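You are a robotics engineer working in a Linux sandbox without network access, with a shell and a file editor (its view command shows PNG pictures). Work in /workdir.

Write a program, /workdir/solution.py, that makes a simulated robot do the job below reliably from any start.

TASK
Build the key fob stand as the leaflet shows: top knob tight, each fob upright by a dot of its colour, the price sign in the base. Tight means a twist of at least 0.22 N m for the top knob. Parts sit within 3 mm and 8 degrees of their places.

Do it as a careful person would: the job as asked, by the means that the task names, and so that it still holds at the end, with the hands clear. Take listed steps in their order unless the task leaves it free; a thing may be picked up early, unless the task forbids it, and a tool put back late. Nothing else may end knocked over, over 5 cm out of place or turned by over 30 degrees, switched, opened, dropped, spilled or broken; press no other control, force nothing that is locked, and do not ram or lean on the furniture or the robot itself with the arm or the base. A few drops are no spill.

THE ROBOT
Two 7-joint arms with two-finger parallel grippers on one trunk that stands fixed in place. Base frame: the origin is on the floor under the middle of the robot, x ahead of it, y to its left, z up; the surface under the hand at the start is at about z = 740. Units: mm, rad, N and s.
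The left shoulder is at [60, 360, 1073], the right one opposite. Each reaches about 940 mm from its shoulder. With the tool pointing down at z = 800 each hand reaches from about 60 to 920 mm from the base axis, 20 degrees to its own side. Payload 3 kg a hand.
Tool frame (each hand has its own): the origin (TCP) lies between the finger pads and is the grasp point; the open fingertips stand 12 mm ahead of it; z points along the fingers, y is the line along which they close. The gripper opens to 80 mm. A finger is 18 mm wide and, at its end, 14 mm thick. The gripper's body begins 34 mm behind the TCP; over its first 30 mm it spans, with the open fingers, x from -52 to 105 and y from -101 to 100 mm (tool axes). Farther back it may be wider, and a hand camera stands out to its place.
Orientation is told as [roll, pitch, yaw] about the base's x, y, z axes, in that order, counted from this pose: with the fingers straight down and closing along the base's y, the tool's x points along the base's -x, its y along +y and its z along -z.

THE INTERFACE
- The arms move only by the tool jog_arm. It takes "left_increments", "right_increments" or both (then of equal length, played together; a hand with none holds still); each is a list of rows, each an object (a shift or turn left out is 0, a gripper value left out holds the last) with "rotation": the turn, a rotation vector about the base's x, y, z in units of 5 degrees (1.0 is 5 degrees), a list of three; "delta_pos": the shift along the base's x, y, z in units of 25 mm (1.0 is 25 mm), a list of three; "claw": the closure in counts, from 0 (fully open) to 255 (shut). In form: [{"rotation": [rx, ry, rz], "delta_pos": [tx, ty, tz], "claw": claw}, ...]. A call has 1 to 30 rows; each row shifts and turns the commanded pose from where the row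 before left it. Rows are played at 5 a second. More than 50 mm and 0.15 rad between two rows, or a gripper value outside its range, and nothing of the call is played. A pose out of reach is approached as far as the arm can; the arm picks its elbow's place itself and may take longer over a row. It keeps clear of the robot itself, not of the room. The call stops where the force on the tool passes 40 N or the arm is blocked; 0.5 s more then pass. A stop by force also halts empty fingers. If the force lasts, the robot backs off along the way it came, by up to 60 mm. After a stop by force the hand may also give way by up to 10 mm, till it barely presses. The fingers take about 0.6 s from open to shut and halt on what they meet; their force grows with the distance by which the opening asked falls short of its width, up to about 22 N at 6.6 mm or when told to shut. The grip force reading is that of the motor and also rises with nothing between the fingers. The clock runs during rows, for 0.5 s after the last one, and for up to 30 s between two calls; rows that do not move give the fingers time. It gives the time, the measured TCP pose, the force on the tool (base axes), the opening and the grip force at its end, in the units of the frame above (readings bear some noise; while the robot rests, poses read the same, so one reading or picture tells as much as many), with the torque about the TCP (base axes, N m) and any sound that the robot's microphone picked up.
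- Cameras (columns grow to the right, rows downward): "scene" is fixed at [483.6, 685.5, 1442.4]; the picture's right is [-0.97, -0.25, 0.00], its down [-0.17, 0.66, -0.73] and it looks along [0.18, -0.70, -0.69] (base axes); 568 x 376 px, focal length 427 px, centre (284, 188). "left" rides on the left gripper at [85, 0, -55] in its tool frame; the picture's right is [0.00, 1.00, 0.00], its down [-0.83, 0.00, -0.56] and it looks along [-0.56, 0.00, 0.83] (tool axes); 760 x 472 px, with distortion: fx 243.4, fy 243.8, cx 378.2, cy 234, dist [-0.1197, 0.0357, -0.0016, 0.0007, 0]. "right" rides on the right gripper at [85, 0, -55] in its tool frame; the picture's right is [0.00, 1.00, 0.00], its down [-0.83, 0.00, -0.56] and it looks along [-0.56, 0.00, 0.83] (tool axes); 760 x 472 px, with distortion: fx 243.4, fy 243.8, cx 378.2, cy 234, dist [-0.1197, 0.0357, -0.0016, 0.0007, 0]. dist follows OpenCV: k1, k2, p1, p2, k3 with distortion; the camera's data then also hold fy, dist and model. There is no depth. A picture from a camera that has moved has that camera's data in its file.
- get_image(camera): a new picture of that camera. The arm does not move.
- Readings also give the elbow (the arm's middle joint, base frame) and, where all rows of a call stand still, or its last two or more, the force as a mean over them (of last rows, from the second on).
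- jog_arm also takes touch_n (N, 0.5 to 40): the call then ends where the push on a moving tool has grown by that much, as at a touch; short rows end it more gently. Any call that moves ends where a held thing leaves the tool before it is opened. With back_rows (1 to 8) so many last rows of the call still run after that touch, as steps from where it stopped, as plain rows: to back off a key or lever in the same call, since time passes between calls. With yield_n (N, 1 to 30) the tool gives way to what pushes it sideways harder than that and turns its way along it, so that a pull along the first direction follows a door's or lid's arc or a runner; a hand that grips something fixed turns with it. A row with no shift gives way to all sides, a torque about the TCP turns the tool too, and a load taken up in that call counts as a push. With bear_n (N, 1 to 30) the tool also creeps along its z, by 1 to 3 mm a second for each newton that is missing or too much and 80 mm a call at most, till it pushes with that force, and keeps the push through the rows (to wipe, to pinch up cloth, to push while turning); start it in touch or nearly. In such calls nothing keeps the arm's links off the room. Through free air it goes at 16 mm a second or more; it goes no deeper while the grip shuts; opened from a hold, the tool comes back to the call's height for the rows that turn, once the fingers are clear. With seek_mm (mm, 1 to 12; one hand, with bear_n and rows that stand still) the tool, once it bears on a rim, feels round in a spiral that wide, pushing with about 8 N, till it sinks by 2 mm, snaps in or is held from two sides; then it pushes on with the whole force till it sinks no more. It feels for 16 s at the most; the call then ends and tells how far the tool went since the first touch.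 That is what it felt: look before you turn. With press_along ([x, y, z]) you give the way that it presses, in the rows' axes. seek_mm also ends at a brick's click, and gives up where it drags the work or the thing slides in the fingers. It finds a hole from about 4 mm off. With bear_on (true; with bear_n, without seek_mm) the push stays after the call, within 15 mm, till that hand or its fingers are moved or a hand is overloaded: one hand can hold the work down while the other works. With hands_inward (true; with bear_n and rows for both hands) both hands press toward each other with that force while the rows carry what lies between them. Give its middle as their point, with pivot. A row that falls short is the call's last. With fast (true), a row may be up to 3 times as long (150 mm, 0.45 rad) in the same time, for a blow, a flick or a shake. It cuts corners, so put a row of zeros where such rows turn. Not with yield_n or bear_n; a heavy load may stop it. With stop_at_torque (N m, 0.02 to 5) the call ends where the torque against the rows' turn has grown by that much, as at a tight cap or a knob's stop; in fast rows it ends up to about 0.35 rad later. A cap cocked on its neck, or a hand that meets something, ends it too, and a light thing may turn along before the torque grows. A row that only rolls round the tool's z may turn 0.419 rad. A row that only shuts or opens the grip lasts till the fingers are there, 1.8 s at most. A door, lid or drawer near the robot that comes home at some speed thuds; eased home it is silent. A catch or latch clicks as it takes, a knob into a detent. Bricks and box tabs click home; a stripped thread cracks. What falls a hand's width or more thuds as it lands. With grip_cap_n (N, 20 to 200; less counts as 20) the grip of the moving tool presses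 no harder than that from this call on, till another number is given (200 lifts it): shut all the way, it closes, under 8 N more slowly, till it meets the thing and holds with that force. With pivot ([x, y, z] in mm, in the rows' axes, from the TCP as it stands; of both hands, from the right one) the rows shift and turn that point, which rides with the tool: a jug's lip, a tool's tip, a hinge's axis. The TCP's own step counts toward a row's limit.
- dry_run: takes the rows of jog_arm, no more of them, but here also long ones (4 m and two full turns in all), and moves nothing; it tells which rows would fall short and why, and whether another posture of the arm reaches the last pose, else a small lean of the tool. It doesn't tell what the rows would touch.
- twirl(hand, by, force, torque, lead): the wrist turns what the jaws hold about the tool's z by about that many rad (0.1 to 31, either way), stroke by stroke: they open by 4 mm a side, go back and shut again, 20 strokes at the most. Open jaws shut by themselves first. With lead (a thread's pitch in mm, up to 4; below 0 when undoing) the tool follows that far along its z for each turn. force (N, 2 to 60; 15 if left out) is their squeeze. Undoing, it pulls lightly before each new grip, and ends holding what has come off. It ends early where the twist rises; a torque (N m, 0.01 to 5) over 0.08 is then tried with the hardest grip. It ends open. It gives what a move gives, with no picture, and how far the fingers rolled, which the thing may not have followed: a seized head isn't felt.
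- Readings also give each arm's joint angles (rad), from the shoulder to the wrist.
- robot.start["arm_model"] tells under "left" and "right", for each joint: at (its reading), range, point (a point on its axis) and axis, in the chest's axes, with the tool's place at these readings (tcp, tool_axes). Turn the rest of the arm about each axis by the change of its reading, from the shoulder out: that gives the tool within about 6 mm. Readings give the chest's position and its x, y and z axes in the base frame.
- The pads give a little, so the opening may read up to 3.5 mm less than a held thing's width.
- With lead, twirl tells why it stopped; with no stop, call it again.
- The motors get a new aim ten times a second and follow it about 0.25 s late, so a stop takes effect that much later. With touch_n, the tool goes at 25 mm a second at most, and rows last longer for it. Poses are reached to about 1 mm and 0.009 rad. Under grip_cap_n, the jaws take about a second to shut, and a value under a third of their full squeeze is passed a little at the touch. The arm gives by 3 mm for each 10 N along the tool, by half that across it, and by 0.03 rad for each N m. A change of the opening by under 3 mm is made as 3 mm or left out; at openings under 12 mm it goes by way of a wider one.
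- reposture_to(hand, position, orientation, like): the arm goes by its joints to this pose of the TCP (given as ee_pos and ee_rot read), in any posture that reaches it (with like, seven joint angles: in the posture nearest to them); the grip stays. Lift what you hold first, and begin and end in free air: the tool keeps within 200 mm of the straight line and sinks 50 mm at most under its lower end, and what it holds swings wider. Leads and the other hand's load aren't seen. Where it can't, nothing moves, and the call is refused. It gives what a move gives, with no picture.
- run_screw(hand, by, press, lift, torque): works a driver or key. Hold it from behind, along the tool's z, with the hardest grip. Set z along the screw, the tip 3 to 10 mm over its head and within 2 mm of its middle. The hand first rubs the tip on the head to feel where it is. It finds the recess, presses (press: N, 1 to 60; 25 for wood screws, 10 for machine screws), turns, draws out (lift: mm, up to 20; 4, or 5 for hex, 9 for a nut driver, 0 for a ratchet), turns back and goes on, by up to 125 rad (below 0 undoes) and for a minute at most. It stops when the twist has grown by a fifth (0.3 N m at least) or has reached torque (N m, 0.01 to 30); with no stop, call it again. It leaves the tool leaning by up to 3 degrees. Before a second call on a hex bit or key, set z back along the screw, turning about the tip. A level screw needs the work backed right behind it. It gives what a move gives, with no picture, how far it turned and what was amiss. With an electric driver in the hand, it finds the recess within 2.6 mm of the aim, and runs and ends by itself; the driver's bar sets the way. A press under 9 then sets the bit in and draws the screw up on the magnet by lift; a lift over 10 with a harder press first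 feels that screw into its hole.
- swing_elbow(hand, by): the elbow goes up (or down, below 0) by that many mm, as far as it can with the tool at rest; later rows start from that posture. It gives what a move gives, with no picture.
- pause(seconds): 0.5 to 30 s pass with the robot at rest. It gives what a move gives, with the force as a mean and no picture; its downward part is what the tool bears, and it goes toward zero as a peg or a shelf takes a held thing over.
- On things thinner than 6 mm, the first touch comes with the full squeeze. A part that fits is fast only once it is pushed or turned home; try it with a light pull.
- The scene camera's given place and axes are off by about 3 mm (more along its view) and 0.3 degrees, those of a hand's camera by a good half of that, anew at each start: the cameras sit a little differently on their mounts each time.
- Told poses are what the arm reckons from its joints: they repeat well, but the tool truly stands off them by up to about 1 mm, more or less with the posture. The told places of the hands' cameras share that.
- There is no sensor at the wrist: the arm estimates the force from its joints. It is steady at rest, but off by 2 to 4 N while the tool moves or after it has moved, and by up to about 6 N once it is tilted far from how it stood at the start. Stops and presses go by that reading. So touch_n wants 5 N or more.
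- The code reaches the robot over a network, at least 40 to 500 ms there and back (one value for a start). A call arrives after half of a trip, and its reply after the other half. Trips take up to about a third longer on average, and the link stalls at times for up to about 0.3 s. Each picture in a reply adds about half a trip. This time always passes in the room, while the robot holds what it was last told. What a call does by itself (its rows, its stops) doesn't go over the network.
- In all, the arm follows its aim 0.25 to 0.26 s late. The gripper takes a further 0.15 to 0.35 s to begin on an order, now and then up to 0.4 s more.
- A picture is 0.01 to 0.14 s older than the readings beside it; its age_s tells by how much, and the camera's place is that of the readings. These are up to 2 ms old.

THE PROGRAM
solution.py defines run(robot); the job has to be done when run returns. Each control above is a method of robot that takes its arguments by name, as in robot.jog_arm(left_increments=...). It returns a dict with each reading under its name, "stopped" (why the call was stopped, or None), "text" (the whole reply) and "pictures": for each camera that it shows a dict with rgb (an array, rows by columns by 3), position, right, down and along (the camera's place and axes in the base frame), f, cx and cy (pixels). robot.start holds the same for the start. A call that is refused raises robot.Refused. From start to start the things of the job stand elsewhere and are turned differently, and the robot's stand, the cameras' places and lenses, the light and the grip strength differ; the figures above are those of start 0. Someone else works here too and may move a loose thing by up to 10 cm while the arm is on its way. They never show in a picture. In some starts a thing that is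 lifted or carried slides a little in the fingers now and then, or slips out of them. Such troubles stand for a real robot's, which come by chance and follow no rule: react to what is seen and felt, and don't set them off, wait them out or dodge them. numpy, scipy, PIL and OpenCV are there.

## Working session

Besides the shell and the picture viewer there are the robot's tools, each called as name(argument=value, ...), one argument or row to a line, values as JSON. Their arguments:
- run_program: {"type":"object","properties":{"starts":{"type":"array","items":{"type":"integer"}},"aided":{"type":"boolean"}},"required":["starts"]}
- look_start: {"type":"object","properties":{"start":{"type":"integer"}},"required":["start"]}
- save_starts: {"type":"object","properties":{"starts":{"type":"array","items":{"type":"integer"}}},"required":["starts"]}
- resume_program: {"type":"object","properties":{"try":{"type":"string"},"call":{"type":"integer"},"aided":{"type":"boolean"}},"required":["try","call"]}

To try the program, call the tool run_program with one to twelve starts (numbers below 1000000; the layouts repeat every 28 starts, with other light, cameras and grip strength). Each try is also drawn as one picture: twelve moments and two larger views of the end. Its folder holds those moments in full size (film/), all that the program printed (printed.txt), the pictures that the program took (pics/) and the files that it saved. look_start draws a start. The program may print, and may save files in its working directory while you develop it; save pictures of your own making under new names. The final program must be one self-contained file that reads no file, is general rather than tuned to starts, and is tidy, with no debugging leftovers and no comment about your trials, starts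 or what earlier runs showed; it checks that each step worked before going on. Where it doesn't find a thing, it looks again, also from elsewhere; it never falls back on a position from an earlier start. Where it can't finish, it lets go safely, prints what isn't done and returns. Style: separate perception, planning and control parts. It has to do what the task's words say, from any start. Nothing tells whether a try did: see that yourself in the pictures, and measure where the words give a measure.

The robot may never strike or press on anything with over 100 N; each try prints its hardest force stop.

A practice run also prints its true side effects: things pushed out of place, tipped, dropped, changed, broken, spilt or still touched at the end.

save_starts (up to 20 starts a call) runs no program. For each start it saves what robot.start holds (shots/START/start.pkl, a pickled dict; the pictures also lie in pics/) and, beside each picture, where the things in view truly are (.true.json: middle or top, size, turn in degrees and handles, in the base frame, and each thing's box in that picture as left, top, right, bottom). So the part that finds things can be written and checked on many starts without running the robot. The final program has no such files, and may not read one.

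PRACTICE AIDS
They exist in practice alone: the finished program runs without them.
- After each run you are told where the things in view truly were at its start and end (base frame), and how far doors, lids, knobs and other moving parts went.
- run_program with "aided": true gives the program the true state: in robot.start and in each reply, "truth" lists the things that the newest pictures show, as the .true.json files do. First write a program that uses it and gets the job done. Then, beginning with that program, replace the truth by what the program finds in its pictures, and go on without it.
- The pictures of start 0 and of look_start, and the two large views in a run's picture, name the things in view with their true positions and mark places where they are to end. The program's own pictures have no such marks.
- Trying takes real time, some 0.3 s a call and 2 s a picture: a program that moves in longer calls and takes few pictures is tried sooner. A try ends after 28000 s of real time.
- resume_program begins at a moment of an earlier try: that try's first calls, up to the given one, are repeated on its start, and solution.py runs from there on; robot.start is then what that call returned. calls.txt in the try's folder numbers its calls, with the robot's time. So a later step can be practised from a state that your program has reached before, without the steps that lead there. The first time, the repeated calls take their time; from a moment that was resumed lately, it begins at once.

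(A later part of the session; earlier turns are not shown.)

```bash
cd /workdir && cat src/d_control.py && cat dev/build.sh && cat dev/trace.py
```

```text
# =============================================================================
# Control
# =============================================================================

ROWS_PER_CALL = 30
STRIDE = 45.0   # mm a row
TOUCH = 6.0     # N
REST_JOINTS = [-0.5, -0.6, 0.0, 2.6, 0.0, 1.1, -0.5]    # rad


class Setback(Exception):
    """A step has not worked out. `lost` is a thing whose place is no longer known."""

    def __init__(self, reason, lost=None):
        super().__init__(reason)
        self.lost = lost


class Blocked(Setback):
    """The hand has not got to where it was to go."""


class Arm:
    """One arm with its gripper and camera. What it holds moves along with it."""

    def __init__(self, robot, side):
        self.robot, self.side = robot, side
        self.load, self.grip, self.load_width = None, None, 0.0
        self.read(robot.start)
        self.aim = self.pose
        self.camera = Camera(robot.start["pictures"][side], self.pose)
        self.shoulder = (np.array(robot.start["arm_model"][side]["point"][0]) @ robot.start["chest axes"]
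                         + robot.start["chest position"])
        self.rest_pose = tool_pose((390, 540 * np.sign(self.shoulder[1]), TABLE_Z + 340))

    def read(self, reply, aim=None):
        """Takes in the reply to a call whose rows lead to `aim`; gives the reason for a stop, if there is one."""
        attitude = Rotation.from_euler("xyz", reply[f"{self.side}_ee_rot"]).as_rotvec(degrees=True)
        self.pose = motion(np.r_[reply[f"{self.side}_ee_pos"], attitude]) @ TOOL_DOWN
        self.opening, self.twist = reply[f"{self.side}_width"], reply[f"{self.side}_wrist_torque"][2]
        joints = np.degrees(reply[f"{self.side}_joint angles"])
        self.swivel, self.bent_over = abs(joints[2]), abs(joints[4]) > 90 and joints[5] < 0
        stopped = reply["stopped"] or ""
        if aim is None or stopped and "row's line" not in stopped:
            aim = self.pose
        elif stopped:
            along = unit(aim[:3, 3] - self.aim[:3, 3])
            aim = shift(*along * (along @ (self.pose[:3, 3] - aim[:3, 3]))) @ aim
        # Rows count from the commanded pose, which is not told. The measured pose scatters around it.
        offset, spin = step_between(np.eye(4), inverse(aim) @ self.pose)
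        self.aim = aim @ motion(np.r_[offset, spin] * (0.3 if self.is_at(aim, 1.5, 0.7) else 1))
        if self.load:
            self.load.move_to(self.pose @ inverse(self.grip))
            if self.opening < self.load_width - 4:
                lost, self.load = self.load, None
                raise Setback(f"the {lost.name} has slipped from the fingers", lost)
        return stopped

    def is_at(self, pose, distance=4.0, angle=2.5):
        offset, spin = step_between(self.pose, pose)
        return length(offset) < distance and length(spin) < angle

    def call(self, control, **arguments):
        try:
            return getattr(self.robot, control)(**arguments)
        except self.robot.Refused as refusal:
            raise Setback(f"the robot refuses {control} ({refusal})") from refusal

    def picture(self):
        return self.call("get_image", camera=self.side)["pictures"][self.side], self.opening

    def look(self):
        return self.camera.view(*self.picture())

    def rows(self, poses, **extra):
        steps = [step_between(*pair) for pair in zip([self.aim, *poses], poses)]
        rows = [{"delta_pos": (offset / 25).tolist(), "rotation": (spin / 5).tolist()} for offset, spin in steps]
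        return {f"{self.side}_increments": [row | extra for row in rows]}

    def play(self, poses, **options):
        """Sends a row for each pose; gives the reason for a stop, if there is one."""
        while poses:
            poses = self.path(poses[:1], 49, swing=8.4)[:-1] + poses
            batch, poses = poses[:ROWS_PER_CALL], poses[ROWS_PER_CALL:]
            stopped = self.read(self.call("jog_arm", **self.rows(batch), **options), batch[-1])
            if stopped or not self.is_at(batch[-1], 30, 10):
                return stopped or "out of reach"
        return ""

    def drive_fingers(self, opening):
        self.read(self.call("jog_arm", **self.rows([self.aim], claw=round(255 * (1 - opening / 80)))), self.aim)

    def unwind(self):
        """Brings the elbow, which creeps aside in the course of work, upright again at the rest pose."""
        self.read(self.call("reposture_to", hand=self.side, position=self.rest_pose[:3, 3].tolist(),
                            orientation=[0, 0, 0], like=REST_JOINTS))

    def path(self, corners, stride, **options):
        return [pose for pair in zip([self.aim, *corners], corners)
                for pose in Reach(self.shoulder).between(*pair, stride, **options)]

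    def can_follow(self, corners):
        poses = self.path(corners, 50, swing=12)
        poses = poses[::-(len(poses) // ROWS_PER_CALL + 1)][::-1]
        return not poses or "fall short" not in self.call("dry_run", **self.rows(poses))["text"]

    def follow(self, poses):
        """Goes through free air, a row for each pose."""
        stopped = self.play(poses)
        if poses and not stopped and not self.is_at(poses[-1], 1.5, 0.7):
            stopped = self.play(self.path(poses[-1:], 10, eased=True))
        if stopped or poses and not self.is_at(poses[-1]):
            raise Blocked(f"the {self.side} arm has not got to its aim ({stopped or 'out of reach'})")

    def move(self, corners, stride=STRIDE, swing=7.5):
        self.follow(self.path(corners, stride, swing=swing, eased=True))

    def feel(self, pose, stride, touch=TOUCH):
        """Goes toward the pose until something is in the way; gives the height that is left."""
        for _ in range(4):
            before = self.pose[2, 3]
            stopped = self.play(self.path([pose], stride), touch_n=touch)
            left = self.pose[2, 3] - pose[2, 3]
            if not stopped or left < 1.5 or before - self.pose[2, 3] < 3:
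                break
            # The force reading drifts on the way, so a touch counts once it comes twice at one place.
            self.play([raised(self.aim, 2)])
        return left

    def struggle_up(self):
        """Feels its way up as well as a wrist at its limit allows; leaning outward eases the wrist."""
        position = np.r_[self.pose[:2, 3], self.rest_pose[2, 3]]
        coordinates = Reach(self.shoulder).coordinates(self.pose)
        coordinates[:6] = np.r_[position, 55 * unit(np.cross(position - self.shoulder, UP))]
        if self.feel(Reach.pose(coordinates), 8, 15) < -40:
            raise Blocked(f"the {self.side} arm finds no way up")

    def wipe(self, offset):
        """Moves sideways while pressing down."""
        self.play([self.aim] * 6 + self.path([shift(*offset) @ self.aim], 9), bear_n=10, press_along=[0, 0, -1])

    def open(self, opening):
        """Lets go of the load, if there is one."""
        self.load = None
        if abs(self.opening - opening) > 2:
            self.drive_fingers(opening)

    def grasp(self, body, hold):
        """Shuts the fingers on a body; they centre it, so only offsets along their faces remain."""
        offset, spin = step_between(np.eye(4), inverse(body.pose @ hold.pose) @ self.pose)
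        self.drive_fingers(0)
        if not (-3.5 < self.opening - hold.width < 1.5 if hold.final else self.opening > hold.width / 2):
            self.open(hold.opening)
            raise Blocked(f"the fingers have missed the {body.name}", body)
        self.carry(body, hold.pose @ motion(np.r_[offset, spin] * (1, 0, 1, 0, 1, 0)))

    def carry(self, body, grip):
        self.load, self.grip, self.load_width = body, grip, self.opening
        body.move_to(self.pose @ inverse(grip))

    def run_down(self, body):
        """Turns the body between the fingers along a 1 mm thread; tells whether it has met its seat."""
        stopped = self.read(self.call("twirl", hand=self.side, by=31, force=30, torque=0.2, lead=1.0))
        if "nothing" in stopped:
            raise Setback(f"the {body.name} is not between the fingers", body)
        return bool(stopped)

    def wring(self, pose, torque):
        """Turns clockwise while pressing down, which keeps the work from turning; tells whether the torque is met."""
        idle, opening = [self.twist], self.opening
        self.move([pose])
        idle.append(self.twist)
        self.drive_fingers(0)
        self.play([self.aim] * 8, bear_n=15)
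        rest, twists, met = np.median(idle + [self.twist]), [0.0] * 4, False
        while not met and len(twists) < 20:
            if self.play([self.aim @ turn("z", angle) for angle in (2, 4, 4, 4)], bear_n=15):
                break
            twists.append(self.twist - rest)
            # Weak fingers slide round before the full torque is reached, so a lasting smaller one counts too.
            met = np.mean(twists[-2:]) >= torque or np.mean(twists[-5:]) >= 0.7 * torque
        self.aim = self.pose
        self.open(opening)
        return met


#!/bin/sh
cd /workdir
if [ "$1" = final ]; then cat src/*.py > solution.py; else cat src/*.py dev/trace.py "$@" > solution.py; fi
python3 -c "import ast;ast.parse(open('solution.py').read())" && wc -l solution.py


# ---- dev tracing ----
import builtins, pickle, time, traceback, sys, warnings
warnings.filterwarnings("ignore", "Gimbal")
np.set_printoptions(precision=1, suppress=True, linewidth=250)
_log = open('log.txt', 'w'); _T0 = time.time(); _S = dict(t=0, n=0, job=None, depth=0, pics=0)
def L(*a): builtins.print('%4d %5.0f' % (_S['n'], _S['t']), ' ' * _S['depth'], *a, file=_log, flush=True)
def print(*a): L('PRINT', *a); builtins.print('[%d]' % _S['n'], *[str(x).replace('Trying again, as the ', '')[:110] for x in a])
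def _p(T): return np.r_[T[:3, 3], Rotation.from_matrix(T[:3, :3]).as_euler('xyz', degrees=True)]
def _f(x):
    if isinstance(x, np.ndarray): return str(_p(x @ TOOL_DOWN if x[2, 2] < -0.3 else x)) if x.shape == (4, 4) else str(x)
    if isinstance(x, Body): return x.name
    if isinstance(x, Hold): return 'H(%s z%s w%.0f+%.0f%s)' % (x.pose[:3, 3], x.pose[:3, 2], x.width, x.room, ' shallow' * bool(x.shallow))
    if isinstance(x, Arm): return x.side
    if isinstance(x, Transfer): return 'T(%s %s c%.1f pick%s place%s drop%.0f)' % (x.side, x.part.name, x.cost, _f(x.pick_pose()), _f(x.place_pose()), x.drop) + _f(x.hold) * x.part.tipped + ' relay' * (not x.seat.host)
    if isinstance(x, (list, tuple)): return '[' + ','.join(_f(y) for y in x[:3]) + (',..%d]' % len(x) if len(x) > 3 else ']')
    if isinstance(x, (float, np.floating)): return '%.2f' % x
    if isinstance(x, (str, int, bool, np.bool_, np.integer, type(None))): return str(x)
    return type(x).__name__
def _wrap(cls, name, enter=True):
    f = getattr(cls, name, None)
    if f is None: return
    def g(self, *a, **k):
        if enter: L('>', name, *[_f(x) for x in a][:0 if name == 'choose' else 9])
        _S['depth'] += 1
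        try: r = f(self, *a, **k)
        finally: _S['depth'] -= 1
        if not enter: L('=', name, *[_f(x) for x in a][:0 if name == 'choose' else 1], '->', _f(r))
        return r
    setattr(cls, name, g)
for _n in 'survey tighten_knob find shift_stand finish inspect'.split(): _wrap(Job, _n)
_wrap(Job, 'choose', False)
for _n in 'feel run_down wring'.split(): _wrap(Arm, _n, False)
for _n in 'survey'.split(): _wrap(Bench, _n, False)
for _n in 'better_spot stand_goal'.split(): _wrap(Planner, _n, False)
_search = Bench.search
def _search2(self, body, views, *a):
    r = _search(self, body, views, *a); L('search', body.name, 'pic', _S['pics'], len(views), r, body.middle, 'z', np.round(body.pose[:3, 2], 2).tolist(), 'xz %.2f' % body.pose[2, 0], _f(self.host_of(body))); return r
Bench.search = _search2
_fit = fit
def fit(body, views, others, spread, frame=None):
    pose, support = _fit(body, views, others, spread, frame)
    who = sys._getframe(1).f_code.co_name
    if who not in ('sightings', 'sighting', 'calibrate'):
        o, s = step_between(body.pose, pose)
        if frame is not None: o, s = o @ frame[:3, :3], s @ frame[:3, :3]
        L('fit', who, body.name, 'pic', _S['pics'], _p(pose), 'd', np.array2string(np.r_[o, s], precision=2), 'sup %.2f' % support,
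          'pres', _f(presence(body, views, others)) if who != 'grip_seen' else '')
    return pose, support
def _state():
    j = _S['job']; b = j.bench
    return dict(poses=[x.pose for x in b.bodies], hosts=[b.bodies.index(b.host_of(x)) if b.host_of(x) else None for x in b.bodies],
                cams={s: (a.camera.to_tool, a.camera.mount_error, a.camera.table_tone) for s, a in j.arms.items()},
                arms={s: (a.pose, a.opening, b.bodies.index(a.load) if a.load else None, a.grip) for s, a in j.arms.items()},
                todo=[b.bodies.index(x) for x in j.to_place], tight=j.knob_tight, n=_S['n'], pic=_S['pics'])
_init = Job.__init__
def _init2(self, robot): _S['job'] = self; _init(self, robot)
Job.__init__ = _init2
_states = []
class _Spy:
    def __init__(s, r): s._r = r; s.start = r.start; s.Refused = r.Refused
    def __getattr__(s, name):
        def call(**k):
            try: d = getattr(s._r, name)(**k)
            except s.Refused as e: L('REFUSED', name, e); raise
            _S['n'] += 1; _S['t'] = d.get('t', _S['t'])
            side = k.get('hand') or k.get('camera') or ('left' if 'left_increments' in k else 'right')
            if name == 'get_image':
                _S['pics'] += 1; st = _state(); st['side'] = side
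                st['cam'] = {a: b for a, b in d['pictures'][side].items() if a != 'rgb'}; _states.append(st); L('pic', _S['pics'], side)
            elif name == 'dry_run':
                if 'fall short' in d['text'] or _S['n'] < 40: L('dry', len(k[side + '_increments']), d['text'][:250])
            else:
                g = lambda key: np.array(d[side + '_' + key])
                L(name[:3], side[0], len(k.get(side + '_increments', ())), {a: b for a, b in k.items() if 'incr' not in a and a not in ('hand', 'position', 'orientation', 'like')} or '', g('ee_pos'), np.degrees(g('ee_rot')),
                  'F', g('contact_force'), 'Tz %.2f' % g('wrist_torque')[2], 'w', g('width'), 'q', np.array2string(g('joint angles'), precision=3), (d['stopped'] or '')[:110], d.get('heard', ''),
                  [l for l in d['text'].split('\n') if not l.startswith(('left', 'right', 'chest', 't:'))] if name == 'twirl' else '')
                if d.get('heard'): _S.setdefault('heard', []).append((_S['n'], str(d['heard'])[:25]))
            return d
        return call
_run = run
def run(robot):
    try: _run(_Spy(robot))
    except Exception: L(traceback.format_exc()); builtins.print(traceback.format_exc()[-700:])
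    finally:
        b = _S['job'].bench
        pickle.dump(dict(states=_states, clutter=b.clutter, table=b.table, end=_state()), open('states.pkl', 'wb'))
        builtins.print('calls', _S['n'], 'pics', _S['pics'], 'sim', _S['t'], 'real %.0f' % (time.time() - _T0), 'heard', [n for n, _ in _S.get('heard', [])])
```

```bash
cd /workdir && dev/build.sh && (timeout 560 python3 dev/mock.py 5,12 > tmp/mockA.txt 2>&1 & timeout 560 python3 dev/mock.py 10,24 > tmp/mockB.txt 2>&1; wait); tail -n 12 tmp/mockA.txt | cut -c1-200; tail -n 12 tmp/mockB.txt | cut -c1-200
```

```text
2448 solution.py
5 160s slips 0 relays 0 stand 8 hits [] []
12 147s slips 0 relays 0 stand 1 hits [] []
10 174s slips 0 relays 1 stand 4 hits [] []
24 155s slips 0 relays 0 stand 4 hits [] []
```

```bash
cd /workdir && sed -n 1,380p src/c_planning.py
```

```text
# =============================================================================
# Planning
# =============================================================================

TOOL_DOWN = np.diag([-1.0, 1.0, -1.0, 1.0])
FINGER_ROOM = 14.0      # the fingers open this much wider than what they take
UPRIGHT_REACH = 780.0   # from the shoulder, of an upright tool at the height of the knob
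LOOSE_HEIGHT = 66.0     # an empty hand stays this high, as loose parts may have been moved
LIMB_RADIUS = 57.0      # room for the forearm around its middle
TIP_CLEARANCE = 0.5     # of the fingertips over what a thin part lies on
WARINESS, STAND_MOVE_COST, RELAY_COST, DEAD_END_COST = 8.0, 30.0, 25.0, 150.0
STAND_LIFT = 12.0
STAND_SWEEP = 165.0     # free radius that the base needs to turn about its post


def tool_pose(position, yaw=0.0, pitch=0.0):
    """With a positive pitch the hand leans so that its camera is on top."""
    return shift(*position) @ turn("z", yaw) @ turn("y", pitch) @ TOOL_DOWN


def tip_depth(pitch):
    """How far the fingertips reach below the TCP."""
    return 12 * abs(np.cos(np.radians(pitch))) + 9 * abs(np.sin(np.radians(pitch)))


def lean_of(poses):
    """The shortest rotation from straight down to the way that the tool points."""
    pointing = poses[..., :3, 2]
    angle = np.arccos(np.clip(-pointing[..., 2:], -1, 1))
    return Rotation.from_rotvec(unit(np.cross(-UP, pointing)) * angle)


def at_least(pose, height):
    return raised(pose, max(height - pose[2, 3], 0))


def excess(value, start, scale):
    return (np.maximum(value - start, 0) / scale) ** 2


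def ticks(first, second, spacing, below, above):
    """Evenly spaced values that take in the two given, and go on below and above them."""
    low, high = sorted((first, second))
    return np.r_[low - np.arange(below, 0, -spacing), np.linspace(low, high, int((high - low) / spacing) + 2),
                 high + np.arange(spacing, above + 1, spacing)]


def cheapest_way(costs, travel_costs, start, end):
    """The cheapest way from cell to cell of a grid; steps along its first two axes cost extra."""
    costs, travel_costs = np.float32(costs), np.float32(travel_costs)
    to_go, news = np.full_like(costs, np.inf), 0.0
    to_go[end] = 0
    while news < to_go[start]:
        in_place = ndimage.minimum_filter(to_go, (1, 1, 3, 3))
        better = costs + np.minimum(in_place, ndimage.minimum_filter(in_place, (3, 3, 1, 1)) + travel_costs)
        news, to_go = better[better < to_go].min(initial=np.inf), np.minimum(to_go, better)
    steps = np.array(sorted(itertools.product((-1, 0, 1), repeat=4), key=np.count_nonzero))
    way = [start]
    while way[-1] != end:
        around = np.clip(way[-1] + steps, 0, np.array(costs.shape) - 1)
        way.append(tuple(around[np.argmin(to_go[tuple(around.T)] + travel_costs[way[-1]] * steps[:, :2].any(1))]))
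    return np.array(way)


def thinned(spots, costs, count):
    """The cheapest spots that lie well apart."""
    chosen = []
    for spot in spots[np.argsort(costs)]:
        if len(chosen) < count and all(length(spot - other) > 45 for other in chosen):
            chosen.append(spot)
    return chosen


class Reach:
    """The posture that an arm takes for a tool pose with its elbow up, and ways between poses."""
    UPPER_ARM, FOREARM, FOREARM_KINK, WRIST_OFFSET, TOOL_LENGTH = 326.6, 392.8, np.radians(12.1), 88.0, 207.0

    def __init__(self, shoulder):
        self.shoulder = shoulder
        self.easy_yaw = -45.0 * np.sign(shoulder[1])

    def posture(self, poses):
        """The strain of each pose (infinite where it is out of reach) and points along the forearm."""
        pointing = poses[:, :3, 2]
        flange = poses[:, :3, 3] - self.TOOL_LENGTH * pointing
        offset = ahead = lean_of(poses).apply(unit((flange - self.shoulder) * (1, 1, 0)))
        for _ in range(6):
            wrist = flange - self.WRIST_OFFSET * offset
            span = wrist - self.shoulder
            stretch = length(span)
            corner = (self.FOREARM ** 2 + stretch ** 2 - self.UPPER_ARM ** 2) / (2 * self.FOREARM * stretch)
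            slope = np.arcsin(span[:, 2] / stretch) - np.arccos(np.clip(corner, -1, 1)) - self.FOREARM_KINK
            forearm = np.cos(slope)[:, None] * unit(span * (1, 1, 0)) + np.outer(np.sin(slope), UP)
            aside = forearm - (forearm * pointing).sum(1, keepdims=True) * pointing
            forward = (unit(aside) * ahead).sum(1)
            offset = unit(offset + unit(np.where(forward > -0.3, 1, -1)[:, None] * aside + 0.15 * ahead))
        camera_side = -poses[:, :3, 0]
        yaw = np.arctan2((np.cross(camera_side, offset) * pointing).sum(1), (camera_side * offset).sum(1))
        roll = np.abs(wrap(np.degrees(yaw) - self.easy_yaw))
        spare = self.UPPER_ARM + self.FOREARM - stretch
        strain = (excess(-spare, -45, 25) + excess(roll, 90, 60)
                  + np.minimum(excess(-length(aside), -0.5, 0.2) + excess(-forward, -0.4, 0.4), 4))
        strain[(spare < 4) | (roll > 155) | (pointing[:, 2] > -0.4)] = np.inf
        inward = np.cross(pointing, offset) * np.sign(self.shoulder[1])     # the forearm bulges to this side
        limb = ([flange] + [wrist - back * forearm for back in range(0, 300, 40)]
                + [wrist - back * forearm + bulge * inward for back, bulge in ((0, 70), (60, 62), (120, 45))])
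        return strain, np.stack(limb, 1)

    def coordinates(self, pose):
        """Position, lean and yaw; the yaw is counted so that the wrist's limit lies at its ends."""
        lean = lean_of(pose)
        easy = bearing(pose[:3, 3] - self.shoulder) + self.easy_yaw
        yaw = bearing(lean.inv().apply(-pose[:3, 0]))
        return np.r_[pose[:3, 3], lean.as_rotvec(degrees=True), easy + wrap(yaw - easy)]

    @staticmethod
    def pose(coordinates):
        return motion(coordinates[:6]) @ tool_pose((0, 0, 0), coordinates[6])

    @staticmethod
    def swing(change):
        return length(change[3:6]) + abs(change[6])

    def between(self, start, end, stride, swing=7.5, eased=False):
        """Poses from one pose to another, at most `stride` mm and `swing` degrees apart."""
        first, change = self.coordinates(start), self.coordinates(end) - self.coordinates(start)
        count = max(length(change[:3]) / stride, self.swing(change) / swing)
        if count < 1e-3:
            return []
        speeds = np.ones(int(np.ceil(count)))
        if eased and count > 0.3:
            speeds = np.r_[0.2, 0.6, speeds[1:], 0.6, 0.2]
        steps = first + np.outer(np.cumsum(speeds) / speeds.sum(), change)
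        return [self.pose(step) for step in steps]


class Terrain:
    """A height map of all that stands on the table."""

    def __init__(self, bodies, clutter):
        self.known, self.clutter, self._maps = [], list(clutter), {}
        for body in bodies:
            for points in (apply(body.pose, solid.surface(8)) for solid in body.solids if not solid.is_mark):
                self.known.append((outline(points), points[:, 2].max()))

    def heights(self, margin, cluttered):
        if (margin, cluttered) not in self._maps:
            heights = np.full(np.diff(WORK_AREA)[::2].astype(int), TABLE_Z, np.float32)
            for corners, top in sorted(self.known + self.clutter * cluttered, key=lambda patch: patch[1]):
                cells = [np.int32(np.round(8 * (corners - WORK_AREA[::2])[:, ::-1]))]
                cv2.fillPoly(heights, cells, float(top), shift=3)
                if margin:
                    cv2.polylines(heights, cells, True, float(top), int(2 * margin), shift=3)
            self._maps[margin, cluttered] = heights
        return self._maps[margin, cluttered]

    def depth(self, points, margin, cluttered=True):
        """How deep each set of points sticks in things that are grown sideways by the margin."""
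        heights = self.heights(margin, cluttered)
        rows, columns = (np.clip((points[..., axis] + (0.5 - WORK_AREA[2 * axis])).astype(int), 0, size - 1)
                         for axis, size in enumerate(heights.shape))
        return (heights[rows, columns] - points[..., 2]).max(-1)


@lru_cache
def hand_points(opening, spacing):
    return make_hand(opening).surface(spacing)


@dataclass(eq=False)
class Seat:
    """A place for a part on its host, or on the table."""
    host: Body
    local: np.ndarray
    entry: float = 0.0      # this far above its seat the part begins to engage
    slides: bool = False    # on the post it may slide the rest of the way by itself
    steady: bool = True     # the part stays there as it is put
    cost: float = 0.0
    way_out: tuple = ()     # poses by which the open hand lets the part down from there

    def pose(self, above=0.0):
        """On a host it is upright, and in line with the point of entry."""
        if not self.host:
            return raised(self.local, above)
        return raised(levelled(self.host.pose @ self.local @ shift(z=self.entry)), above - self.entry)

    def holds(self, part):
        offset = part.pose[:3, 3] - self.pose()[:3, 3]
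        return not part.tipped and length(offset[:2]) < 3 and -KNOB_THREAD - 3 < offset[2] < 3


@dataclass(eq=False)
class Hold:
    """A way for the fingers to hold a part."""
    pose: np.ndarray        # of the tool, in the part's frame
    width: float
    cost: float = 0.0
    final: bool = True      # it serves for setting the part in its seat
    shallow: bool = False   # the fingertips go down to what the part lies on
    room: float = FINGER_ROOM

    @property
    def opening(self):
        return min(self.width + self.room, 80)


@dataclass
class Transfer:
    """One way for one arm to take a part to a seat."""
    cost: float
    side: str
    part: Body
    hold: Hold
    seat: Seat
    twin: np.ndarray        # the part's turn on its seat
    drop: float = 0.0       # how far above the seat it has to be let go

    @property
    def hides_seat(self):
        return "tier" in self.part.name and bool(self.seat.host)

    def pick_pose(self):
        return self.part.pose @ self.hold.pose

    def place_pose(self):
        return self.seat.pose(self.drop) @ self.twin @ self.hold.pose

    def ready_pose(self):
        """Where the tool holds the part just above its seat."""
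        clearance = STUD_TOP - POST_TOP + 10 if self.seat.slides else 15
        return raised(self.place_pose(), self.seat.entry - self.drop + clearance)


class Tipping:
    """A tier pivots about its far edge: while low, with its rim on one finger; while steep, pinched by both."""
    PINCH_ANGLES = (38, 51, 64, 77, 90)

    def __init__(self, tier, heading, finger):
        self.tier, self.heading, self.finger, self.radius = tier, heading, finger, tier.solids[0].half[0]

    def tier_pose(self, angle, push=12):
        """The finger pushes the tier along a little, so as not to lose it."""
        ground = shift(*self.tier.middle[:2], self.tier.middle[2] - self.tier.height / 2) @ turn("z", self.heading)
        return ground @ shift(-self.radius - push) @ turn("y", -angle) @ shift(self.radius)

    def grip(self, depth, angle=90, opening=DISC_THICKNESS):
        """The rim lies this far up the lower finger, which meets the tier's axis at this angle."""
        return (shift(self.radius) @ turn("y", angle) @ tool_pose((0, 0, 0), -90 * self.finger)
                @ shift(0, -self.finger * opening / 2, depth - 12))

    def low_way(self):
        """From beside the tier to where the fingers can shut on it."""
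        flat, low, play = np.degrees(np.arcsin(np.array([7, 19, 16]) / self.radius))
        steep = self.PINCH_ANGLES[0]
        stages = (flat, 23, -10), (flat, 23, 5), (low, 90 - steep, 12), (steep - play, 90 - steep, 12)
        return [self.tier_pose(angle, push) @ self.grip(7, angle + lean, 80) for angle, lean, push in stages]

    def steep_way(self):
        return [self.tier_pose(angle) @ self.grip(4) for angle in self.PINCH_ANGLES]

    def deep_hold(self, spin=np.eye(4)):
        return Hold(spin @ self.grip(24), DISC_THICKNESS, room=80)

    def seat(self):
        return Seat(None, self.tier_pose(self.PINCH_ANGLES[0]), steady=False,
                    way_out=tuple(raised(pose, 3) for pose in self.low_way()[-2::-1]))


def twins(part):
    """The turns after which a part looks the same."""
    spins = [turn("z", angle) for angle in np.arange(0, 360, part.symmetry or 15)]
    return np.array(spins + [spin @ end_for_end(part) for spin in spins] * part.reversible)


def holds_for(part):
    """The holds for a part, leaving out their twins. One that has tipped over needs more of them."""
    width, point = part.grip_width, part.grip_height * UP
    pitches = (-24, -22, -27, -18, -45) if part.flat else (0, 15, 30, 38, 45, -15, -30)
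    yaws = (0,) if part.flat else np.arange(0, part.symmetry or 15, 15)
    holds = [Hold(tool_pose(point, yaw, pitch), width, abs(pitch) / 150) for yaw in yaws for pitch in pitches]
    if not part.tipped or len(yaws) > 1:
        return holds
    if not part.reversible:
        holds += [replace(hold, pose=end_for_end(part) @ hold.pose, final=False) for hold in holds]
    half_thickness, side_top = part.solids[0].half[0], part.solids[0].frame[2, 3] + part.solids[0].half[2]

    def standoff(pitch):
        return np.sign(pitch) * max(tip_depth(90 - pitch) + (TIP_CLEARANCE if part.flat else 4) - half_thickness, 0)

    for pitch, room in itertools.product((-40, *range(-135, -29, 15), *range(30, 136, 15)), (FINGER_ROOM, 6)):
        for height in (side_top - (2 if part.flat else 8), side_top / 2):
            final = -45 <= pitch < 0 and height != side_top / 2
            holds.append(Hold(tool_pose((standoff(pitch), 0, height), 0, pitch), width, 1 + 3 * (room < FINGER_ROOM),
                              final, part.flat, room))
    if part.flat:
        holds += [Hold(tool_pose(point, 0, pitch), width, 0.5, pitch == -35) for pitch in (-35, *range(-90, 91, 30))]
        holds += [Hold(tool_pose(side_top * 0.7 * UP, 90, pitch) @ shift(z=-10), 2 * half_thickness, 6, False)
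                  for pitch in range(0, 360, 30)]
    lengthwise = shift(z=part.height / 2) @ turn("x", 90)
    pitches = (*range(-135, -44, 15), *range(45, 136, 15))
    return holds + [Hold(lengthwise @ tool_pose((standoff(pitch), 0, 0), 0, pitch), part.height, 5, False, part.flat)
                    for pitch in pitches if part.flat or abs(pitch) == 90]


def resting_attitudes(part, may_lie):
    """Attitudes in which to set a part down, and whether it stays so. From a steep one it falls flat."""
    headings = np.arange(0, part.symmetry or 1, 15)
    attitudes = [] if part.flat else [(turn("z", heading), True) for heading in headings]
    if part.flat or may_lie and not part.symmetry:
        slants = [turn("z", 68 * side) if part.flat else turn("y", 20 * side) for side in (0, -1, 1)]
        for heading, slant in itertools.product(range(0, 360, 20), slants):
            attitude = turn("z", heading) @ turn("y", 90) @ slant @ shift(z=-part.height / 2)
            lowest = apply(attitude @ inverse(part.pose), part.surface(4))[:, 2].min()
            attitudes.append((raised(attitude, -lowest), slant is slants[0]))
    return attitudes


def stack_seat(bench, part):
    foot = BASE_THICKNESS + sum(below.height for below in bench.stack[:bench.stack.index(part)])
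    if part is bench.knob:
        return Seat(bench.base, shift(z=foot + KNOB_THREAD), STUD_TOP - foot - KNOB_THREAD)
    return Seat(bench.base, shift(z=foot), POST_TOP - foot, slides=True)


def all_seats(bench):
    """The seats for each kind of part."""
    seats = {part.name: [stack_seat(bench, part)] for part in bench.stack}
    for colour, (tier, distance, _, first) in FOB_PLACES.items():
        slot = shift(distance, 0, DISC_THICKNESS - SLOT_DEPTH)
        seats[f"{colour} fob"] = [Seat(bench.named(tier), turn("z", angle) @ slot, SLOT_DEPTH)
                                  for angle in range(first, 360, 90)]
    return seats | {"sign": [Seat(bench.base, SIGN_SLOT, SLOT_DEPTH)]}


class Planner:
    """Chooses arms, grips, ways and places from what is known of the bench."""

    def __init__(self, bench, shoulders):
        self.bench = bench
        self.reach = {side: Reach(shoulder) for side, shoulder in shoulders.items()}
        self.failures = []

    def terrain(self, without=None):
        return Terrain(self.bench.besides(without), self.bench.clutter)

    def avoid(self, side, pose):
        self.failures.append((side, pose, self.bench.base.pose))

    def wariness(self, side, poses):
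        """The cost of poses like those that have failed while the stand stood where it is now."""
        def alike(first, second):
            return ((length(first[..., :3, 3] - second[:3, 3]) < 15)
                    & ((first[..., :3, :3] * second[:3, :3]).sum((-1, -2)) > 1 + 2 * np.cos(np.radians(10))))

        return sum(WARINESS * alike(poses, pose) for one, pose, stand in self.failures
                   if one == side and alike(stand, self.bench.base.pose))

    def rate(self, poses, opening, terrain, rise=40.0, slant=0.4):
        """For each arm, the cost of working at each pose and above it; infinite where it cannot."""
        costs = {side: np.full(poses.shape[:-2], np.inf) for side in self.reach}
        usable = (poses[..., 2, 2] < -0.4) & (np.abs(poses[..., 2, 1]) < slant)
        if not usable.any():
            return costs
        poses = poses[usable]
        hand = placed(poses, hand_points(opening, 8))
        crowding = sum(np.clip((terrain.depth(hand, margin) + 4) / 12, 0, 1) * weight
                       for margin, weight in ((4, 4.0), (12, 1.5), (25, 0.7)))
        crowding[terrain.depth(hand, 0, False) >= 0] = np.inf
        in_table = TABLE_Z - hand[..., 2].min(1)
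        close = np.isfinite(crowding) & (terrain.depth(hand, 4, False) > np.maximum(in_table + 0.1, -4))
        overlap = terrain.depth(placed(poses[close], hand_points(opening, 2.5)), 0, False)
        crowding[close] += np.where(overlap < 0, excess(overlap, -3, 2), np.inf)
        for side, reach in self.reach.items():
            strain, limb = reach.posture(poses)
            nearest = terrain.depth(limb, LIMB_RADIUS, False)
            squeeze = (np.where(nearest > -LIMB_RADIUS, np.inf, excess(nearest, -85, 15))
                       + 2.0 * (terrain.depth(limb, 80) > -65) + 1.0 * (terrain.depth(limb, 115) > -65))
            strain = np.maximum(strain, reach.posture(raised(poses, rise))[0])
            costs[side][usable] = crowding + squeeze + strain + self.wariness(side, poses)
        return costs
```

```bash
cd /workdir && sed -n 380,740p src/c_planning.py
```

```text
        return costs

    def rate_seats(self, part, hold, seats, terrain):
        """For each arm, seat and twin, the cost of letting go there; and how far the part then has to slide."""
        poses = np.array([seat.pose() for seat in seats])[:, None] @ twins(part) @ hold.pose
        drops = np.zeros(poses.shape[:2])
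        for index, seat in enumerate(seats):
            if seat.slides:
                hand = placed(poses[index], hand_points(hold.opening, 6))
                drops[index] = np.maximum(terrain.depth(hand, 4, False) + 6, 0)
        poses[..., 2, 3] += drops
        engaged = drops <= np.array([[max(seat.entry - 15, 0)] for seat in seats])
        falls = np.where(engaged, excess(drops, 40, 75) * part.delicacy, np.inf)
        return {side: costs + falls for side, costs in self.rate(poses, hold.opening, terrain, 60).items()}, drops

    def transfers(self, part, seats):
        """The ways to take the part to one of the seats, the best first."""
        terrain, turns, found = self.terrain(part), twins(part), []
        for hold in holds_for(part):
            grips = turns @ hold.pose
            picks = self.rate(part.pose @ grips, hold.opening, terrain) if hold.final or not seats[0].host else {}
            if not np.isfinite(list(picks.values())).any():
                continue
            places, drops = self.rate_seats(part, hold, seats, terrain)
            for side, (index, seat) in itertools.product(picks, enumerate(seats)):
                swings = bearing((seat.pose() @ grips)[:, :3, 1]) - bearing((part.pose @ grips)[:, None, :3, 1])
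                costs = picks[side][:, None] + places[side][index] + hold.cost + seat.cost + np.abs(wrap(swings)) / 400
                pick, place = divmod(np.argmin(costs), len(turns))
                if np.isfinite(costs[pick, place]):
                    found.append(Transfer(costs[pick, place], side, part, replace(hold, pose=grips[pick]), seat,
                                          turns[place] @ inverse(turns[pick]), drops[index, place]))
        return sorted(found, key=lambda transfer: transfer.cost)

    def prospects(self, part, poses, seats):
        """The cost of taking the part from each pose to a seat; one out of reach can be brought into reach."""
        terrain, least = self.terrain(part), np.full(len(poses), np.inf)
        for hold in (hold for hold in holds_for(part) if hold.final):
            places, _ = self.rate_seats(part, hold, seats, terrain)
            grips = np.array(poses)[:, None] @ twins(part) @ hold.pose
            for side, picks in self.rate(grips, hold.opening, terrain).items():
                least = np.minimum(least, picks.min(1) + hold.cost + min(places[side].min(), STAND_MOVE_COST))
        return least

    def pick_cost(self, part):
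        """The cost of taking the part up in any way at all."""
        terrain = self.terrain(part)
        rated = [self.rate(part.pose @ twins(part) @ hold.pose, hold.opening, terrain) for hold in holds_for(part)]
        return min(costs[side].min() for costs in rated for side in costs)

    def outlook(self, part, seats):
        """Like the prospect from where the part is, but finite as long as it can be taken up."""
        prospect = self.prospects(part, [part.pose], seats)[0]
        return prospect if np.isfinite(prospect) else 3 * STAND_MOVE_COST + self.pick_cost(part)

    def relays(self, part, seats):
        """Ways to set the part down on the table so that it is easier to take on from there, the best first."""
        if part.flat and not part.tipped:
            return []
        stops = self.table_seats(part, resting_attitudes(part, part.tipped))
        now, *prospects = self.prospects(part, [part.pose] + [stop.pose() for stop in stops], seats)
        for stop, prospect in zip(stops, prospects):
            stop.cost = prospect if stop.steady else DEAD_END_COST / 2
        stops = sorted((stop for stop in stops if stop.cost < now - 3), key=lambda stop: stop.cost)
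        return stops and (self.transfers(part, stops[:12]) or self.transfers(part, stops[::3]))

    def tippings(self, tier, terrain):
        """For each arm, the ways in which it can tip a tier where it lies, each after its cost."""
        tippings = [Tipping(tier, heading, finger) for heading in range(0, 360, 20) for finger in (-1, 1)]
        ways = np.array([one.low_way() + one.steep_way()[2::2] for one in tippings])
        ends, radius = np.array([one.tier_pose(0, 25)[:2, 3] for one in tippings]), round(tippings[0].radius)
        free = self.free_spots(ends, terrain, radius, -radius / 2)
        return {side: [(cost, one) for cost, one, room in zip(costs.max(1), tippings, free) if room and cost < np.inf]
                for side, costs in self.rate(ways, 80, terrain, 20, 0.85).items()}

    def turnovers(self, tier):
        """Ways to right a tier, the best first: cost, arm, and how to tip it up and down."""
        found = [(first + second - abs(wrap(up.heading - down.heading)) / 200, side, up, down)
                 for side, rated in self.tippings(tier, self.terrain(tier)).items()
                 for (first, up), (second, down) in itertools.product(rated, rated) if up.finger != down.finger]
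        return sorted(found, key=lambda way: way[0])

    def letdowns(self, tier):
        """Ways to take a leaning tier by its rim and let it down on a free spot, the best first."""
        terrain, spins, found = self.terrain(tier), np.array([turn("z", angle) for angle in range(0, 360, 5)]), []
        picks = {}
        for finger, side in itertools.product((-1, 1), self.reach):
            grips = tier.pose @ Tipping(tier, 0, finger).deep_hold(spins).pose
            costs = np.max([self.rate(grips, opening, terrain, slant=0.7)[side] for opening in (20, 50, 80)], 0)
            off_balance = 25 * grips[:, 2, 0] ** 2
            picks[finger, side] = min(zip(costs + off_balance, spins), key=lambda one: one[0])
        for seat in self.table_seats(tier, [(np.eye(4), True)]):
            for side, rated in self.tippings(replace(tier, pose=seat.pose()), terrain).items():
                for cost, down in rated:
                    pick, spin = picks[down.finger, side]
                    found.append(Transfer(cost + pick, side, tier, down.deep_hold(spin), down.seat(), inverse(spin)))
        return sorted((transfer for transfer in found if transfer.cost < np.inf), key=lambda transfer: transfer.cost)

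    def drags(self, tier, seats):
        """Ways to pull a tier with the fingertips to where it is easier to take, the best first: arm, hold and pull."""
        def ease():
            return (self.turnovers(tier) + [(np.inf,)])[0][0] if tier.overturned else self.outlook(tier, seats)

        start, radius, terrain, found = tier.pose, round(tier.solids[0].half[0]), self.terrain(tier), []
        top = apply(start, UP * DISC_THICKNESS * (not tier.overturned))
        pulls = np.array([np.outer(range(30, 200, 10), turn("z", heading)[:2, 0]) for heading in range(0, 360, 10)])
        free = [self.free_spots(top[:2] + line, terrain, radius + 4, -np.inf) for line in pulls]
        pulls = pulls[np.minimum.accumulate(free, 1)]
        pulls = pulls[self.free_spots(top[:2] + pulls, terrain, radius + 4, 20)]
        distances = np.min([length(top[:2] + pulls - reach.shoulder[:2]) for reach in self.reach.values()], 0)
        now = ease()
        for pull in thinned(pulls, distances + 0.7 * length(pulls), 16):
            tier.move_to(shift(*pull) @ start)
            point, then = top + np.r_[unit(pull), 0] * (radius - 10) * (not tier.overturned), ease()
            presses = np.array([tool_pose(point + (tip_depth(pitch) + TIP_CLEARANCE) * UP, yaw, pitch)
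                                for yaw in range(0, 360, 15) for pitch in (0, -20, 20, -30, 35, 45)])
            # A hand that leans to reach far may have room for only a share of the way.
            for share in (1, 0.6, 0.3) if then < now else ():
                for side, costs in self.rate(np.array([presses, shift(*share * pull) @ presses]), 0, terrain).items():
                    cost, press = min(zip(costs.max(0), presses), key=lambda one: one[0])
                    if np.isfinite(cost):
                        hold = Hold(inverse(start) @ press, 0, shallow=True, room=0)
                        found.append((cost + then + length(pull) / 100 - 10 * share, side, hold, share * pull))
        tier.move_to(start)
        return [way[1:] for way in sorted(found, key=lambda way: way[0])]

    def way_back(self, transfer):
        """The transfer that puts the part back where it is now, unless it has tipped over."""
        part, host = transfer.part, self.bench.host_of(transfer.part)
        seat = Seat(host, inverse(host.pose) @ part.pose, self.lift(part) - 6) if host else Seat(None, part.pose)
        return None if part.tipped else replace(transfer, seat=seat, twin=np.eye(4), drop=0.0)

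    def way_down(self, side, part, hold):
        """The transfer that sets a held part down on a free spot nearby, in an attitude that suits the hold."""
        as_it_is = shift(*-np.r_[part.middle[:2], part.surface(4)[:, 2].min()]) @ part.pose
        seats = self.table_seats(part, resting_attitudes(part, True) + [(as_it_is, False)])
        if not seats:
            return None
        costs = self.rate_seats(part, hold, seats, self.terrain(part))[0][side]
        transfers = [Transfer(cost + 3 * (not seat.steady) + 2 * (tilt(seat.local) > 6), side, part, hold, seat, twin)
                     for seat, row in zip(seats, costs) for twin, cost in zip(twins(part), row) if np.isfinite(cost)]
        for transfer in transfers:
            offset, spin = step_between(part.pose @ hold.pose, transfer.place_pose())
            transfer.cost += length(offset) / 150 + length(spin) / 90
        return min(transfers, key=lambda transfer: transfer.cost, default=None)

    def lift(self, part):
        """How far a part has to rise straight up to come free."""
        host = self.bench.host_of(part)
        return 6.0 + (max(Terrain([host], []).depth(part.pose[None, :3, 3], 3), 0) if host else 0.0)

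    def headroom(self, side, poses, opening, margin):
        """How far the empty hand could sink from each pose and still keep the margin from all things."""
        terrain, swept = self.terrain(), placed(poses, hand_points(round(opening), 12))
        return -np.max([terrain.depth(swept, margin) + margin - 2, TABLE_Z + LOOSE_HEIGHT - swept[..., 2].min(1),
                        terrain.depth(self.reach[side].posture(poses)[1], 80, False) + 65], 0)

    def route(self, side, start, end, opening):
        """Corners of a way for the empty hand: up, across at the least safe height, and down."""
        way = np.array([start] + self.reach[side].between(start, end, 15, 6))
        height = (way[:, 2, 3] - self.headroom(side, way, opening, 14)).max()
        return [at_least(start, height), at_least(end, height), end]

    def carry_route(self, transfer, start):
        """Poses, a row apart, that keep the part low and over bare table, where a fall does least harm."""
        part, reach, terrain = transfer.part, self.reach[transfer.side], self.terrain(transfer.part)
        first, last = reach.coordinates(start), reach.coordinates(transfer.ready_pose())
        xs, ys = (ticks(first[axis], last[axis], 20, 160, 160) for axis in (0, 1))
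        zs = ticks(first[2], last[2], 15, 0, 210)
        attitudes = np.linspace(first[3:], last[3:], int(reach.swing(last - first) / 8) + 2)
        spots = np.stack(np.meshgrid(xs, ys, zs[0], indexing="ij"), -1).reshape(-1, 3)
        hand = hand_points(round(transfer.hold.width), 12)
        load = apply(inverse(part.pose @ transfer.hold.pose), part.surface(12))
        costs = []
        for attitude in (reach.pose(np.r_[0, 0, 0, angles]) for angles in attitudes):
            poses = np.array([attitude] * len(spots))
            poses[:, :3, 3] = spots
            strain, limb = reach.posture(poses)
            swept = placed(poses, np.vstack([hand - 4 * attitude[2, :3], load]))
            tight = np.maximum(terrain.depth(swept, 6, False) + 2,
                               terrain.depth(limb, LIMB_RADIUS, False) + LIMB_RADIUS)
            easy = np.maximum(terrain.depth(swept, 25), terrain.depth(limb, 80, False) + 60)
            easy += np.clip(5 + easy / 5, 4, 12)
            costs.append(np.minimum(strain / 30, 300)[:, None]
                         + 300 * (zs - zs[0] < tight[:, None]) + 15 * (zs - zs[0] < easy[:, None]))
        falls = np.maximum(zs - first[2] + apply(start, load)[:, 2].min() - TABLE_Z, 0)
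        costs = (np.array(costs) * (1 + falls / 300)).transpose(1, 2, 0).reshape(len(xs), len(ys), len(zs), -1)
        harm = self.harm(spots, terrain, part.solids[0].half[0]).reshape(len(xs), len(ys))
        risk = np.dstack([(0.5 + fall / 60) * (0.1 + ndimage.gaussian_filter(harm, 1.3 + fall / 80, mode="nearest"))
                          for fall in falls])[..., None].repeat(len(attitudes), 3)
        cells = [(*(np.abs(values - value).argmin() for values, value in zip((xs, ys, zs), end)), index)
                 for end, index in ((first, 0), (last, len(attitudes) - 1))]
        # A part that falls while it travels sideways is likelier to tip over; a flat one tips anyway.
        x, y, z, attitude = cheapest_way(costs + risk * (0.7 if part.flat else 0.15),
                                         risk * (0.3 if part.flat else 0.85), *cells).T
        way = np.vstack([np.c_[xs[x], ys[y], zs[z], attitudes[attitude]], last])
        return [reach.pose(step) for step in ndimage.convolve1d(way, (0.25, 0.5, 0.25), 0, mode="nearest")]

    def harm(self, spots, terrain, radius):
        """How bad it is if a thing of that radius falls on each spot."""
        heights = terrain.depth(spots[:, None] * (1, 1, 0), round(radius) + 8) - TABLE_Z
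        beyond = -np.array([cv2.pointPolygonTest(self.bench.table, tuple(spot[:2]), True) for spot in spots])
        return 0.25 * (heights > 0) + 1.0 * (heights > BASE_THICKNESS + 3) + np.clip((beyond - 10) / 15, 0, 4)

    def hover(self, pose, opening):
        """The lowest pose straight above this one at which the hand is clear of everything."""
        overlap = self.terrain().depth(placed(pose[None], hand_points(opening, 6)), 12, False)[0]
        return raised(pose, np.clip(overlap + 8, 25, 70))

    def viewpoint(self, side, target, aside=0.0, back=110.0, above=120.0):
        """A pose from which that hand's camera looks down on the target; for a far one the hand leans."""
        reach = self.reach[side]
        frame = shift(*target) @ turn("z", bearing(target - reach.shoulder))
        leans = np.arange(0, 46, 5)
        poses = np.array([frame @ turn("y", -lean) @ turn("z", aside) @ tool_pose((-back, 0, above)) for lean in leans])
        for _ in range(2):
            poses[:, 2, 3] -= np.minimum(self.headroom(side, poses, 80, 25), 0)
        return poses[np.argmin(reach.posture(poses)[0] + leans / 8)]

    def rack_side(self):
        return min(self.reach, key=lambda side: length(self.reach[side].shoulder - self.bench.rack.middle))

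    def knob_in_reach(self):
        post = self.bench.base.middle
        return any(length((post - reach.shoulder)[:2]) < UPRIGHT_REACH for reach in self.reach.values())

    def knob_holds(self, goal, pitches=(0, 20)):
        """Arms and holds for carrying the stand to the goal by its knob, the best first. It turns clockwise."""
        base, knob, rated = self.bench.base, self.bench.knob, []
        point = apply(knob.pose, knob.grip_height * UP)
        clockwise = wrap(bearing(base.pose[:3, 0]) - bearing(goal[:3, 0]) - 170) + 170
        for (side, reach), pitch in itertools.product(self.reach.items(), pitches):
            pose = tool_pose(point, bearing(point - reach.shoulder) + reach.easy_yaw + clockwise / 2, pitch)
            hold = Hold(inverse(levelled(base.pose)) @ pose, knob.grip_width)
            ends = np.array([pose, goal @ hold.pose])
            cost = reach.posture(raised(ends, 30))[0].max() + np.max(self.wariness(side, ends))
            rated.append((cost + pitch / 8 + 0.2 * (side != self.rack_side()), side, hold))
        return [(side, hold) for cost, side, hold in sorted(rated, key=lambda one: one[0]) if cost < WARINESS]

    def post_holds(self, goal):
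        """Arms and holds for carrying the base to the goal by its post, the best first."""
        base = self.bench.base
        grips = np.array([tool_pose(base.grip_height * UP, yaw, pitch)
                          for yaw in range(0, 360, 90) for pitch in range(-45, 50, 15)])
        terrain = Terrain([body for body in self.bench.bodies if body is not base], self.bench.clutter)
        here, there = (self.rate(pose @ grips, 28, terrain) for pose in (base.pose, goal))
        rated = [(cost, side, Hold(grip, base.grip_width))
                 for side in here for cost, grip in zip(here[side] + there[side], grips)]
        return [(side, hold) for cost, side, hold in sorted(rated, key=lambda one: one[0]) if np.isfinite(cost)]

    def free_spots(self, spots, terrain, room, inset):
        """Which spots have this free radius and lie this far within the table."""
        inside = np.array([cv2.pointPolygonTest(self.bench.table, tuple(spot), True) for spot in spots])
        return (inside > inset) & (terrain.depth(np.c_[spots, np.full(len(spots), TABLE_Z)][:, None], room) <= 0)

    def table_seats(self, part, attitudes):
        """Free places for the part on the table; roomy ones that both arms reach are best."""
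        terrain, radius = self.terrain(part), round(max(part.solids[0].half[0], part.height / 2))
        spots = np.mgrid[slice(*WORK_AREA[:2], 10), slice(*WORK_AREA[2:], 10)].reshape(2, -1).T
        spots = spots[self.free_spots(spots, terrain, radius + 15, min(radius, 40))]
        costs = np.max([length(spots - reach.shoulder[:2]) for reach in self.reach.values()], 0)
        for room in (75, 110):
            costs -= 60 * self.free_spots(spots, terrain, room, 40)
        return [Seat(None, shift(*spot, TABLE_Z) @ attitude, steady=steady)
                for spot in thinned(spots, costs, 8) for attitude, steady in attitudes]

    def stand_spots(self, room):
        """Spots for the post that have this free radius and a free way to them, the handiest first."""
        base, terrain = self.bench.base, self.terrain(self.bench.base)
        here = base.pose[:2, 3]
        spots = here + np.mgrid[-250:251:10, -300:301:10].reshape(2, -1).T
        inset = min(110, cv2.pointPolygonTest(self.bench.table, tuple(here), True) - 1)
        spots = spots[self.free_spots(spots, terrain, room, inset)]
        ways = np.array([shift(*(spot - here)) for spot in spots]).reshape(-1, 4, 4)
        points = np.vstack([body.surface(12) for body in base.family() if body.pose[2, 3] < TABLE_Z + 50])
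        free = terrain.depth(placed(ways, points), 10) < 4
        for share in np.linspace(0.1, 0.9, 9):
            free &= terrain.depth(placed(np.eye(4) + share * (ways - np.eye(4)), points), 3) < 4
        spots = spots[free]
        distances = {side: length(spots - reach.shoulder[:2]) for side, reach in self.reach.items()}
        costs = (2 * excess(np.minimum(*distances.values()), UPRIGHT_REACH - 28, 25) + length(spots - here) / 150
                 + excess(distances[self.rack_side()], 700, 120))
        return thinned(spots, costs, 24)

    def assembly_cost(self, parts):
        """What it would take to put these parts on the post where it stands now."""
        starts, total = [part.pose for part in parts], 0.0
        for part in parts:
            seat = stack_seat(self.bench, part)
            costs = [transfer.cost for transfer in self.transfers(part, [seat])]
            total += min(costs or [RELAY_COST + self.pick_cost(part), DEAD_END_COST])
            part.move_to(seat.pose())
        for part, start in zip(parts, starts):
            part.move_to(start)
        return total + (not self.knob_in_reach()) * (10 if len(parts) > 2 else 2 * DEAD_END_COST)

    def better_spot(self, parts):
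        """A spot to which the base should go before these parts are put on its post, or None."""
        base, start = self.bench.base, self.bench.base.pose
        easy = any(transfer.cost < 5 for transfer in self.transfers(parts[0], [stack_seat(self.bench, parts[0])]))
        if len(parts) < 2 or easy and (len(parts) > 2 or self.knob_in_reach()):
            return None
        best, least = None, self.assembly_cost(parts) - 2
        for count, spot in enumerate(self.stand_spots(0)):
            if count >= 8 and least < DEAD_END_COST - 2:
                break
            base.move_to(shift(*(spot - start[:2, 3])) @ start)
            cost = self.assembly_cost(parts)
            if cost < least and self.post_holds(start):
                best, least = spot, cost
        base.move_to(start)
        return best

    def stand_goal(self, part, groups):
        """A pose for the stand at which this part, and most of those after it, can go to their seats; or None."""
        base, start = self.bench.base, self.bench.base.pose
        spots = sorted(self.stand_spots(STAND_SWEEP),
                       key=lambda spot: not self.knob_holds(shift(*(spot - start[:2, 3])) @ start, (0,)))
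        moves = [(spot, self.stand_turn(spot, groups)) for spot in spots[:1] if not part.tipped]
        moves += [(spot, angle) for spot in spots[:3] for angle in range(0, 286, 40)]
        moves += [(spot, 0) for spot in self.stand_spots(0)]
        goals = [shift(*spot, TABLE_Z) @ turn("z", bearing(start[:3, 0]) - angle) for spot, angle in moves]
        best, least = None, self.outlook(part, groups[0]) - 1
        for goal in list(filter(self.knob_holds, goals)):
            base.move_to(goal)
            cost = self.outlook(part, groups[0])
            if cost < least:
                best, least = base.pose, cost
                if cost < STAND_MOVE_COST and not part.tipped:
                    break
        base.move_to(start)
        return best

    def stand_turn(self, spot, groups):
        """The clockwise turn at that spot that brings most of the next seats within easy reach."""
        base = self.bench.base
        side = self.rack_side()
        start, grip, best = base.pose, tool_pose(self.bench.fobs[0].grip_height * UP, 180, -24), []
        for angle in range(0, 286, 15):
            base.move_to(shift(*spot, TABLE_Z) @ turn("z", bearing(start[:3, 0]) - angle))
            terrain, gain = self.terrain(), -angle / 720
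            for seats in groups:
                places = [seat.pose()[:3, 3] for seat in seats]
                poses = np.array([shift(*place) @ turn("z", bearing(place - base.middle)) @ grip for place in places])
                strain, limb = self.reach[side].posture(poses)
                easy = (strain < 4.5) & (terrain.depth(limb, LIMB_RADIUS, False) < -LIMB_RADIUS - 2)
                easy &= np.isfinite(self.reach[side].posture(shift(*12 * unit(base.middle - self.reach[side].shoulder))
                                                             @ poses)[0])
                gain += (1 - strain[easy] / 20).sum()
                if not easy.all():
                    break
            best.append((gain, angle))
        base.move_to(start)
        return max(best)[1]
```

```bash
cd /workdir && dev/build.sh && cp -r src src_048 && df -h /workdir | tail -1 && du -sh runs
```

```text
2448 solution.py
/dev/vda        252G  6.2G   75G   8% /
4.6G	runs
```

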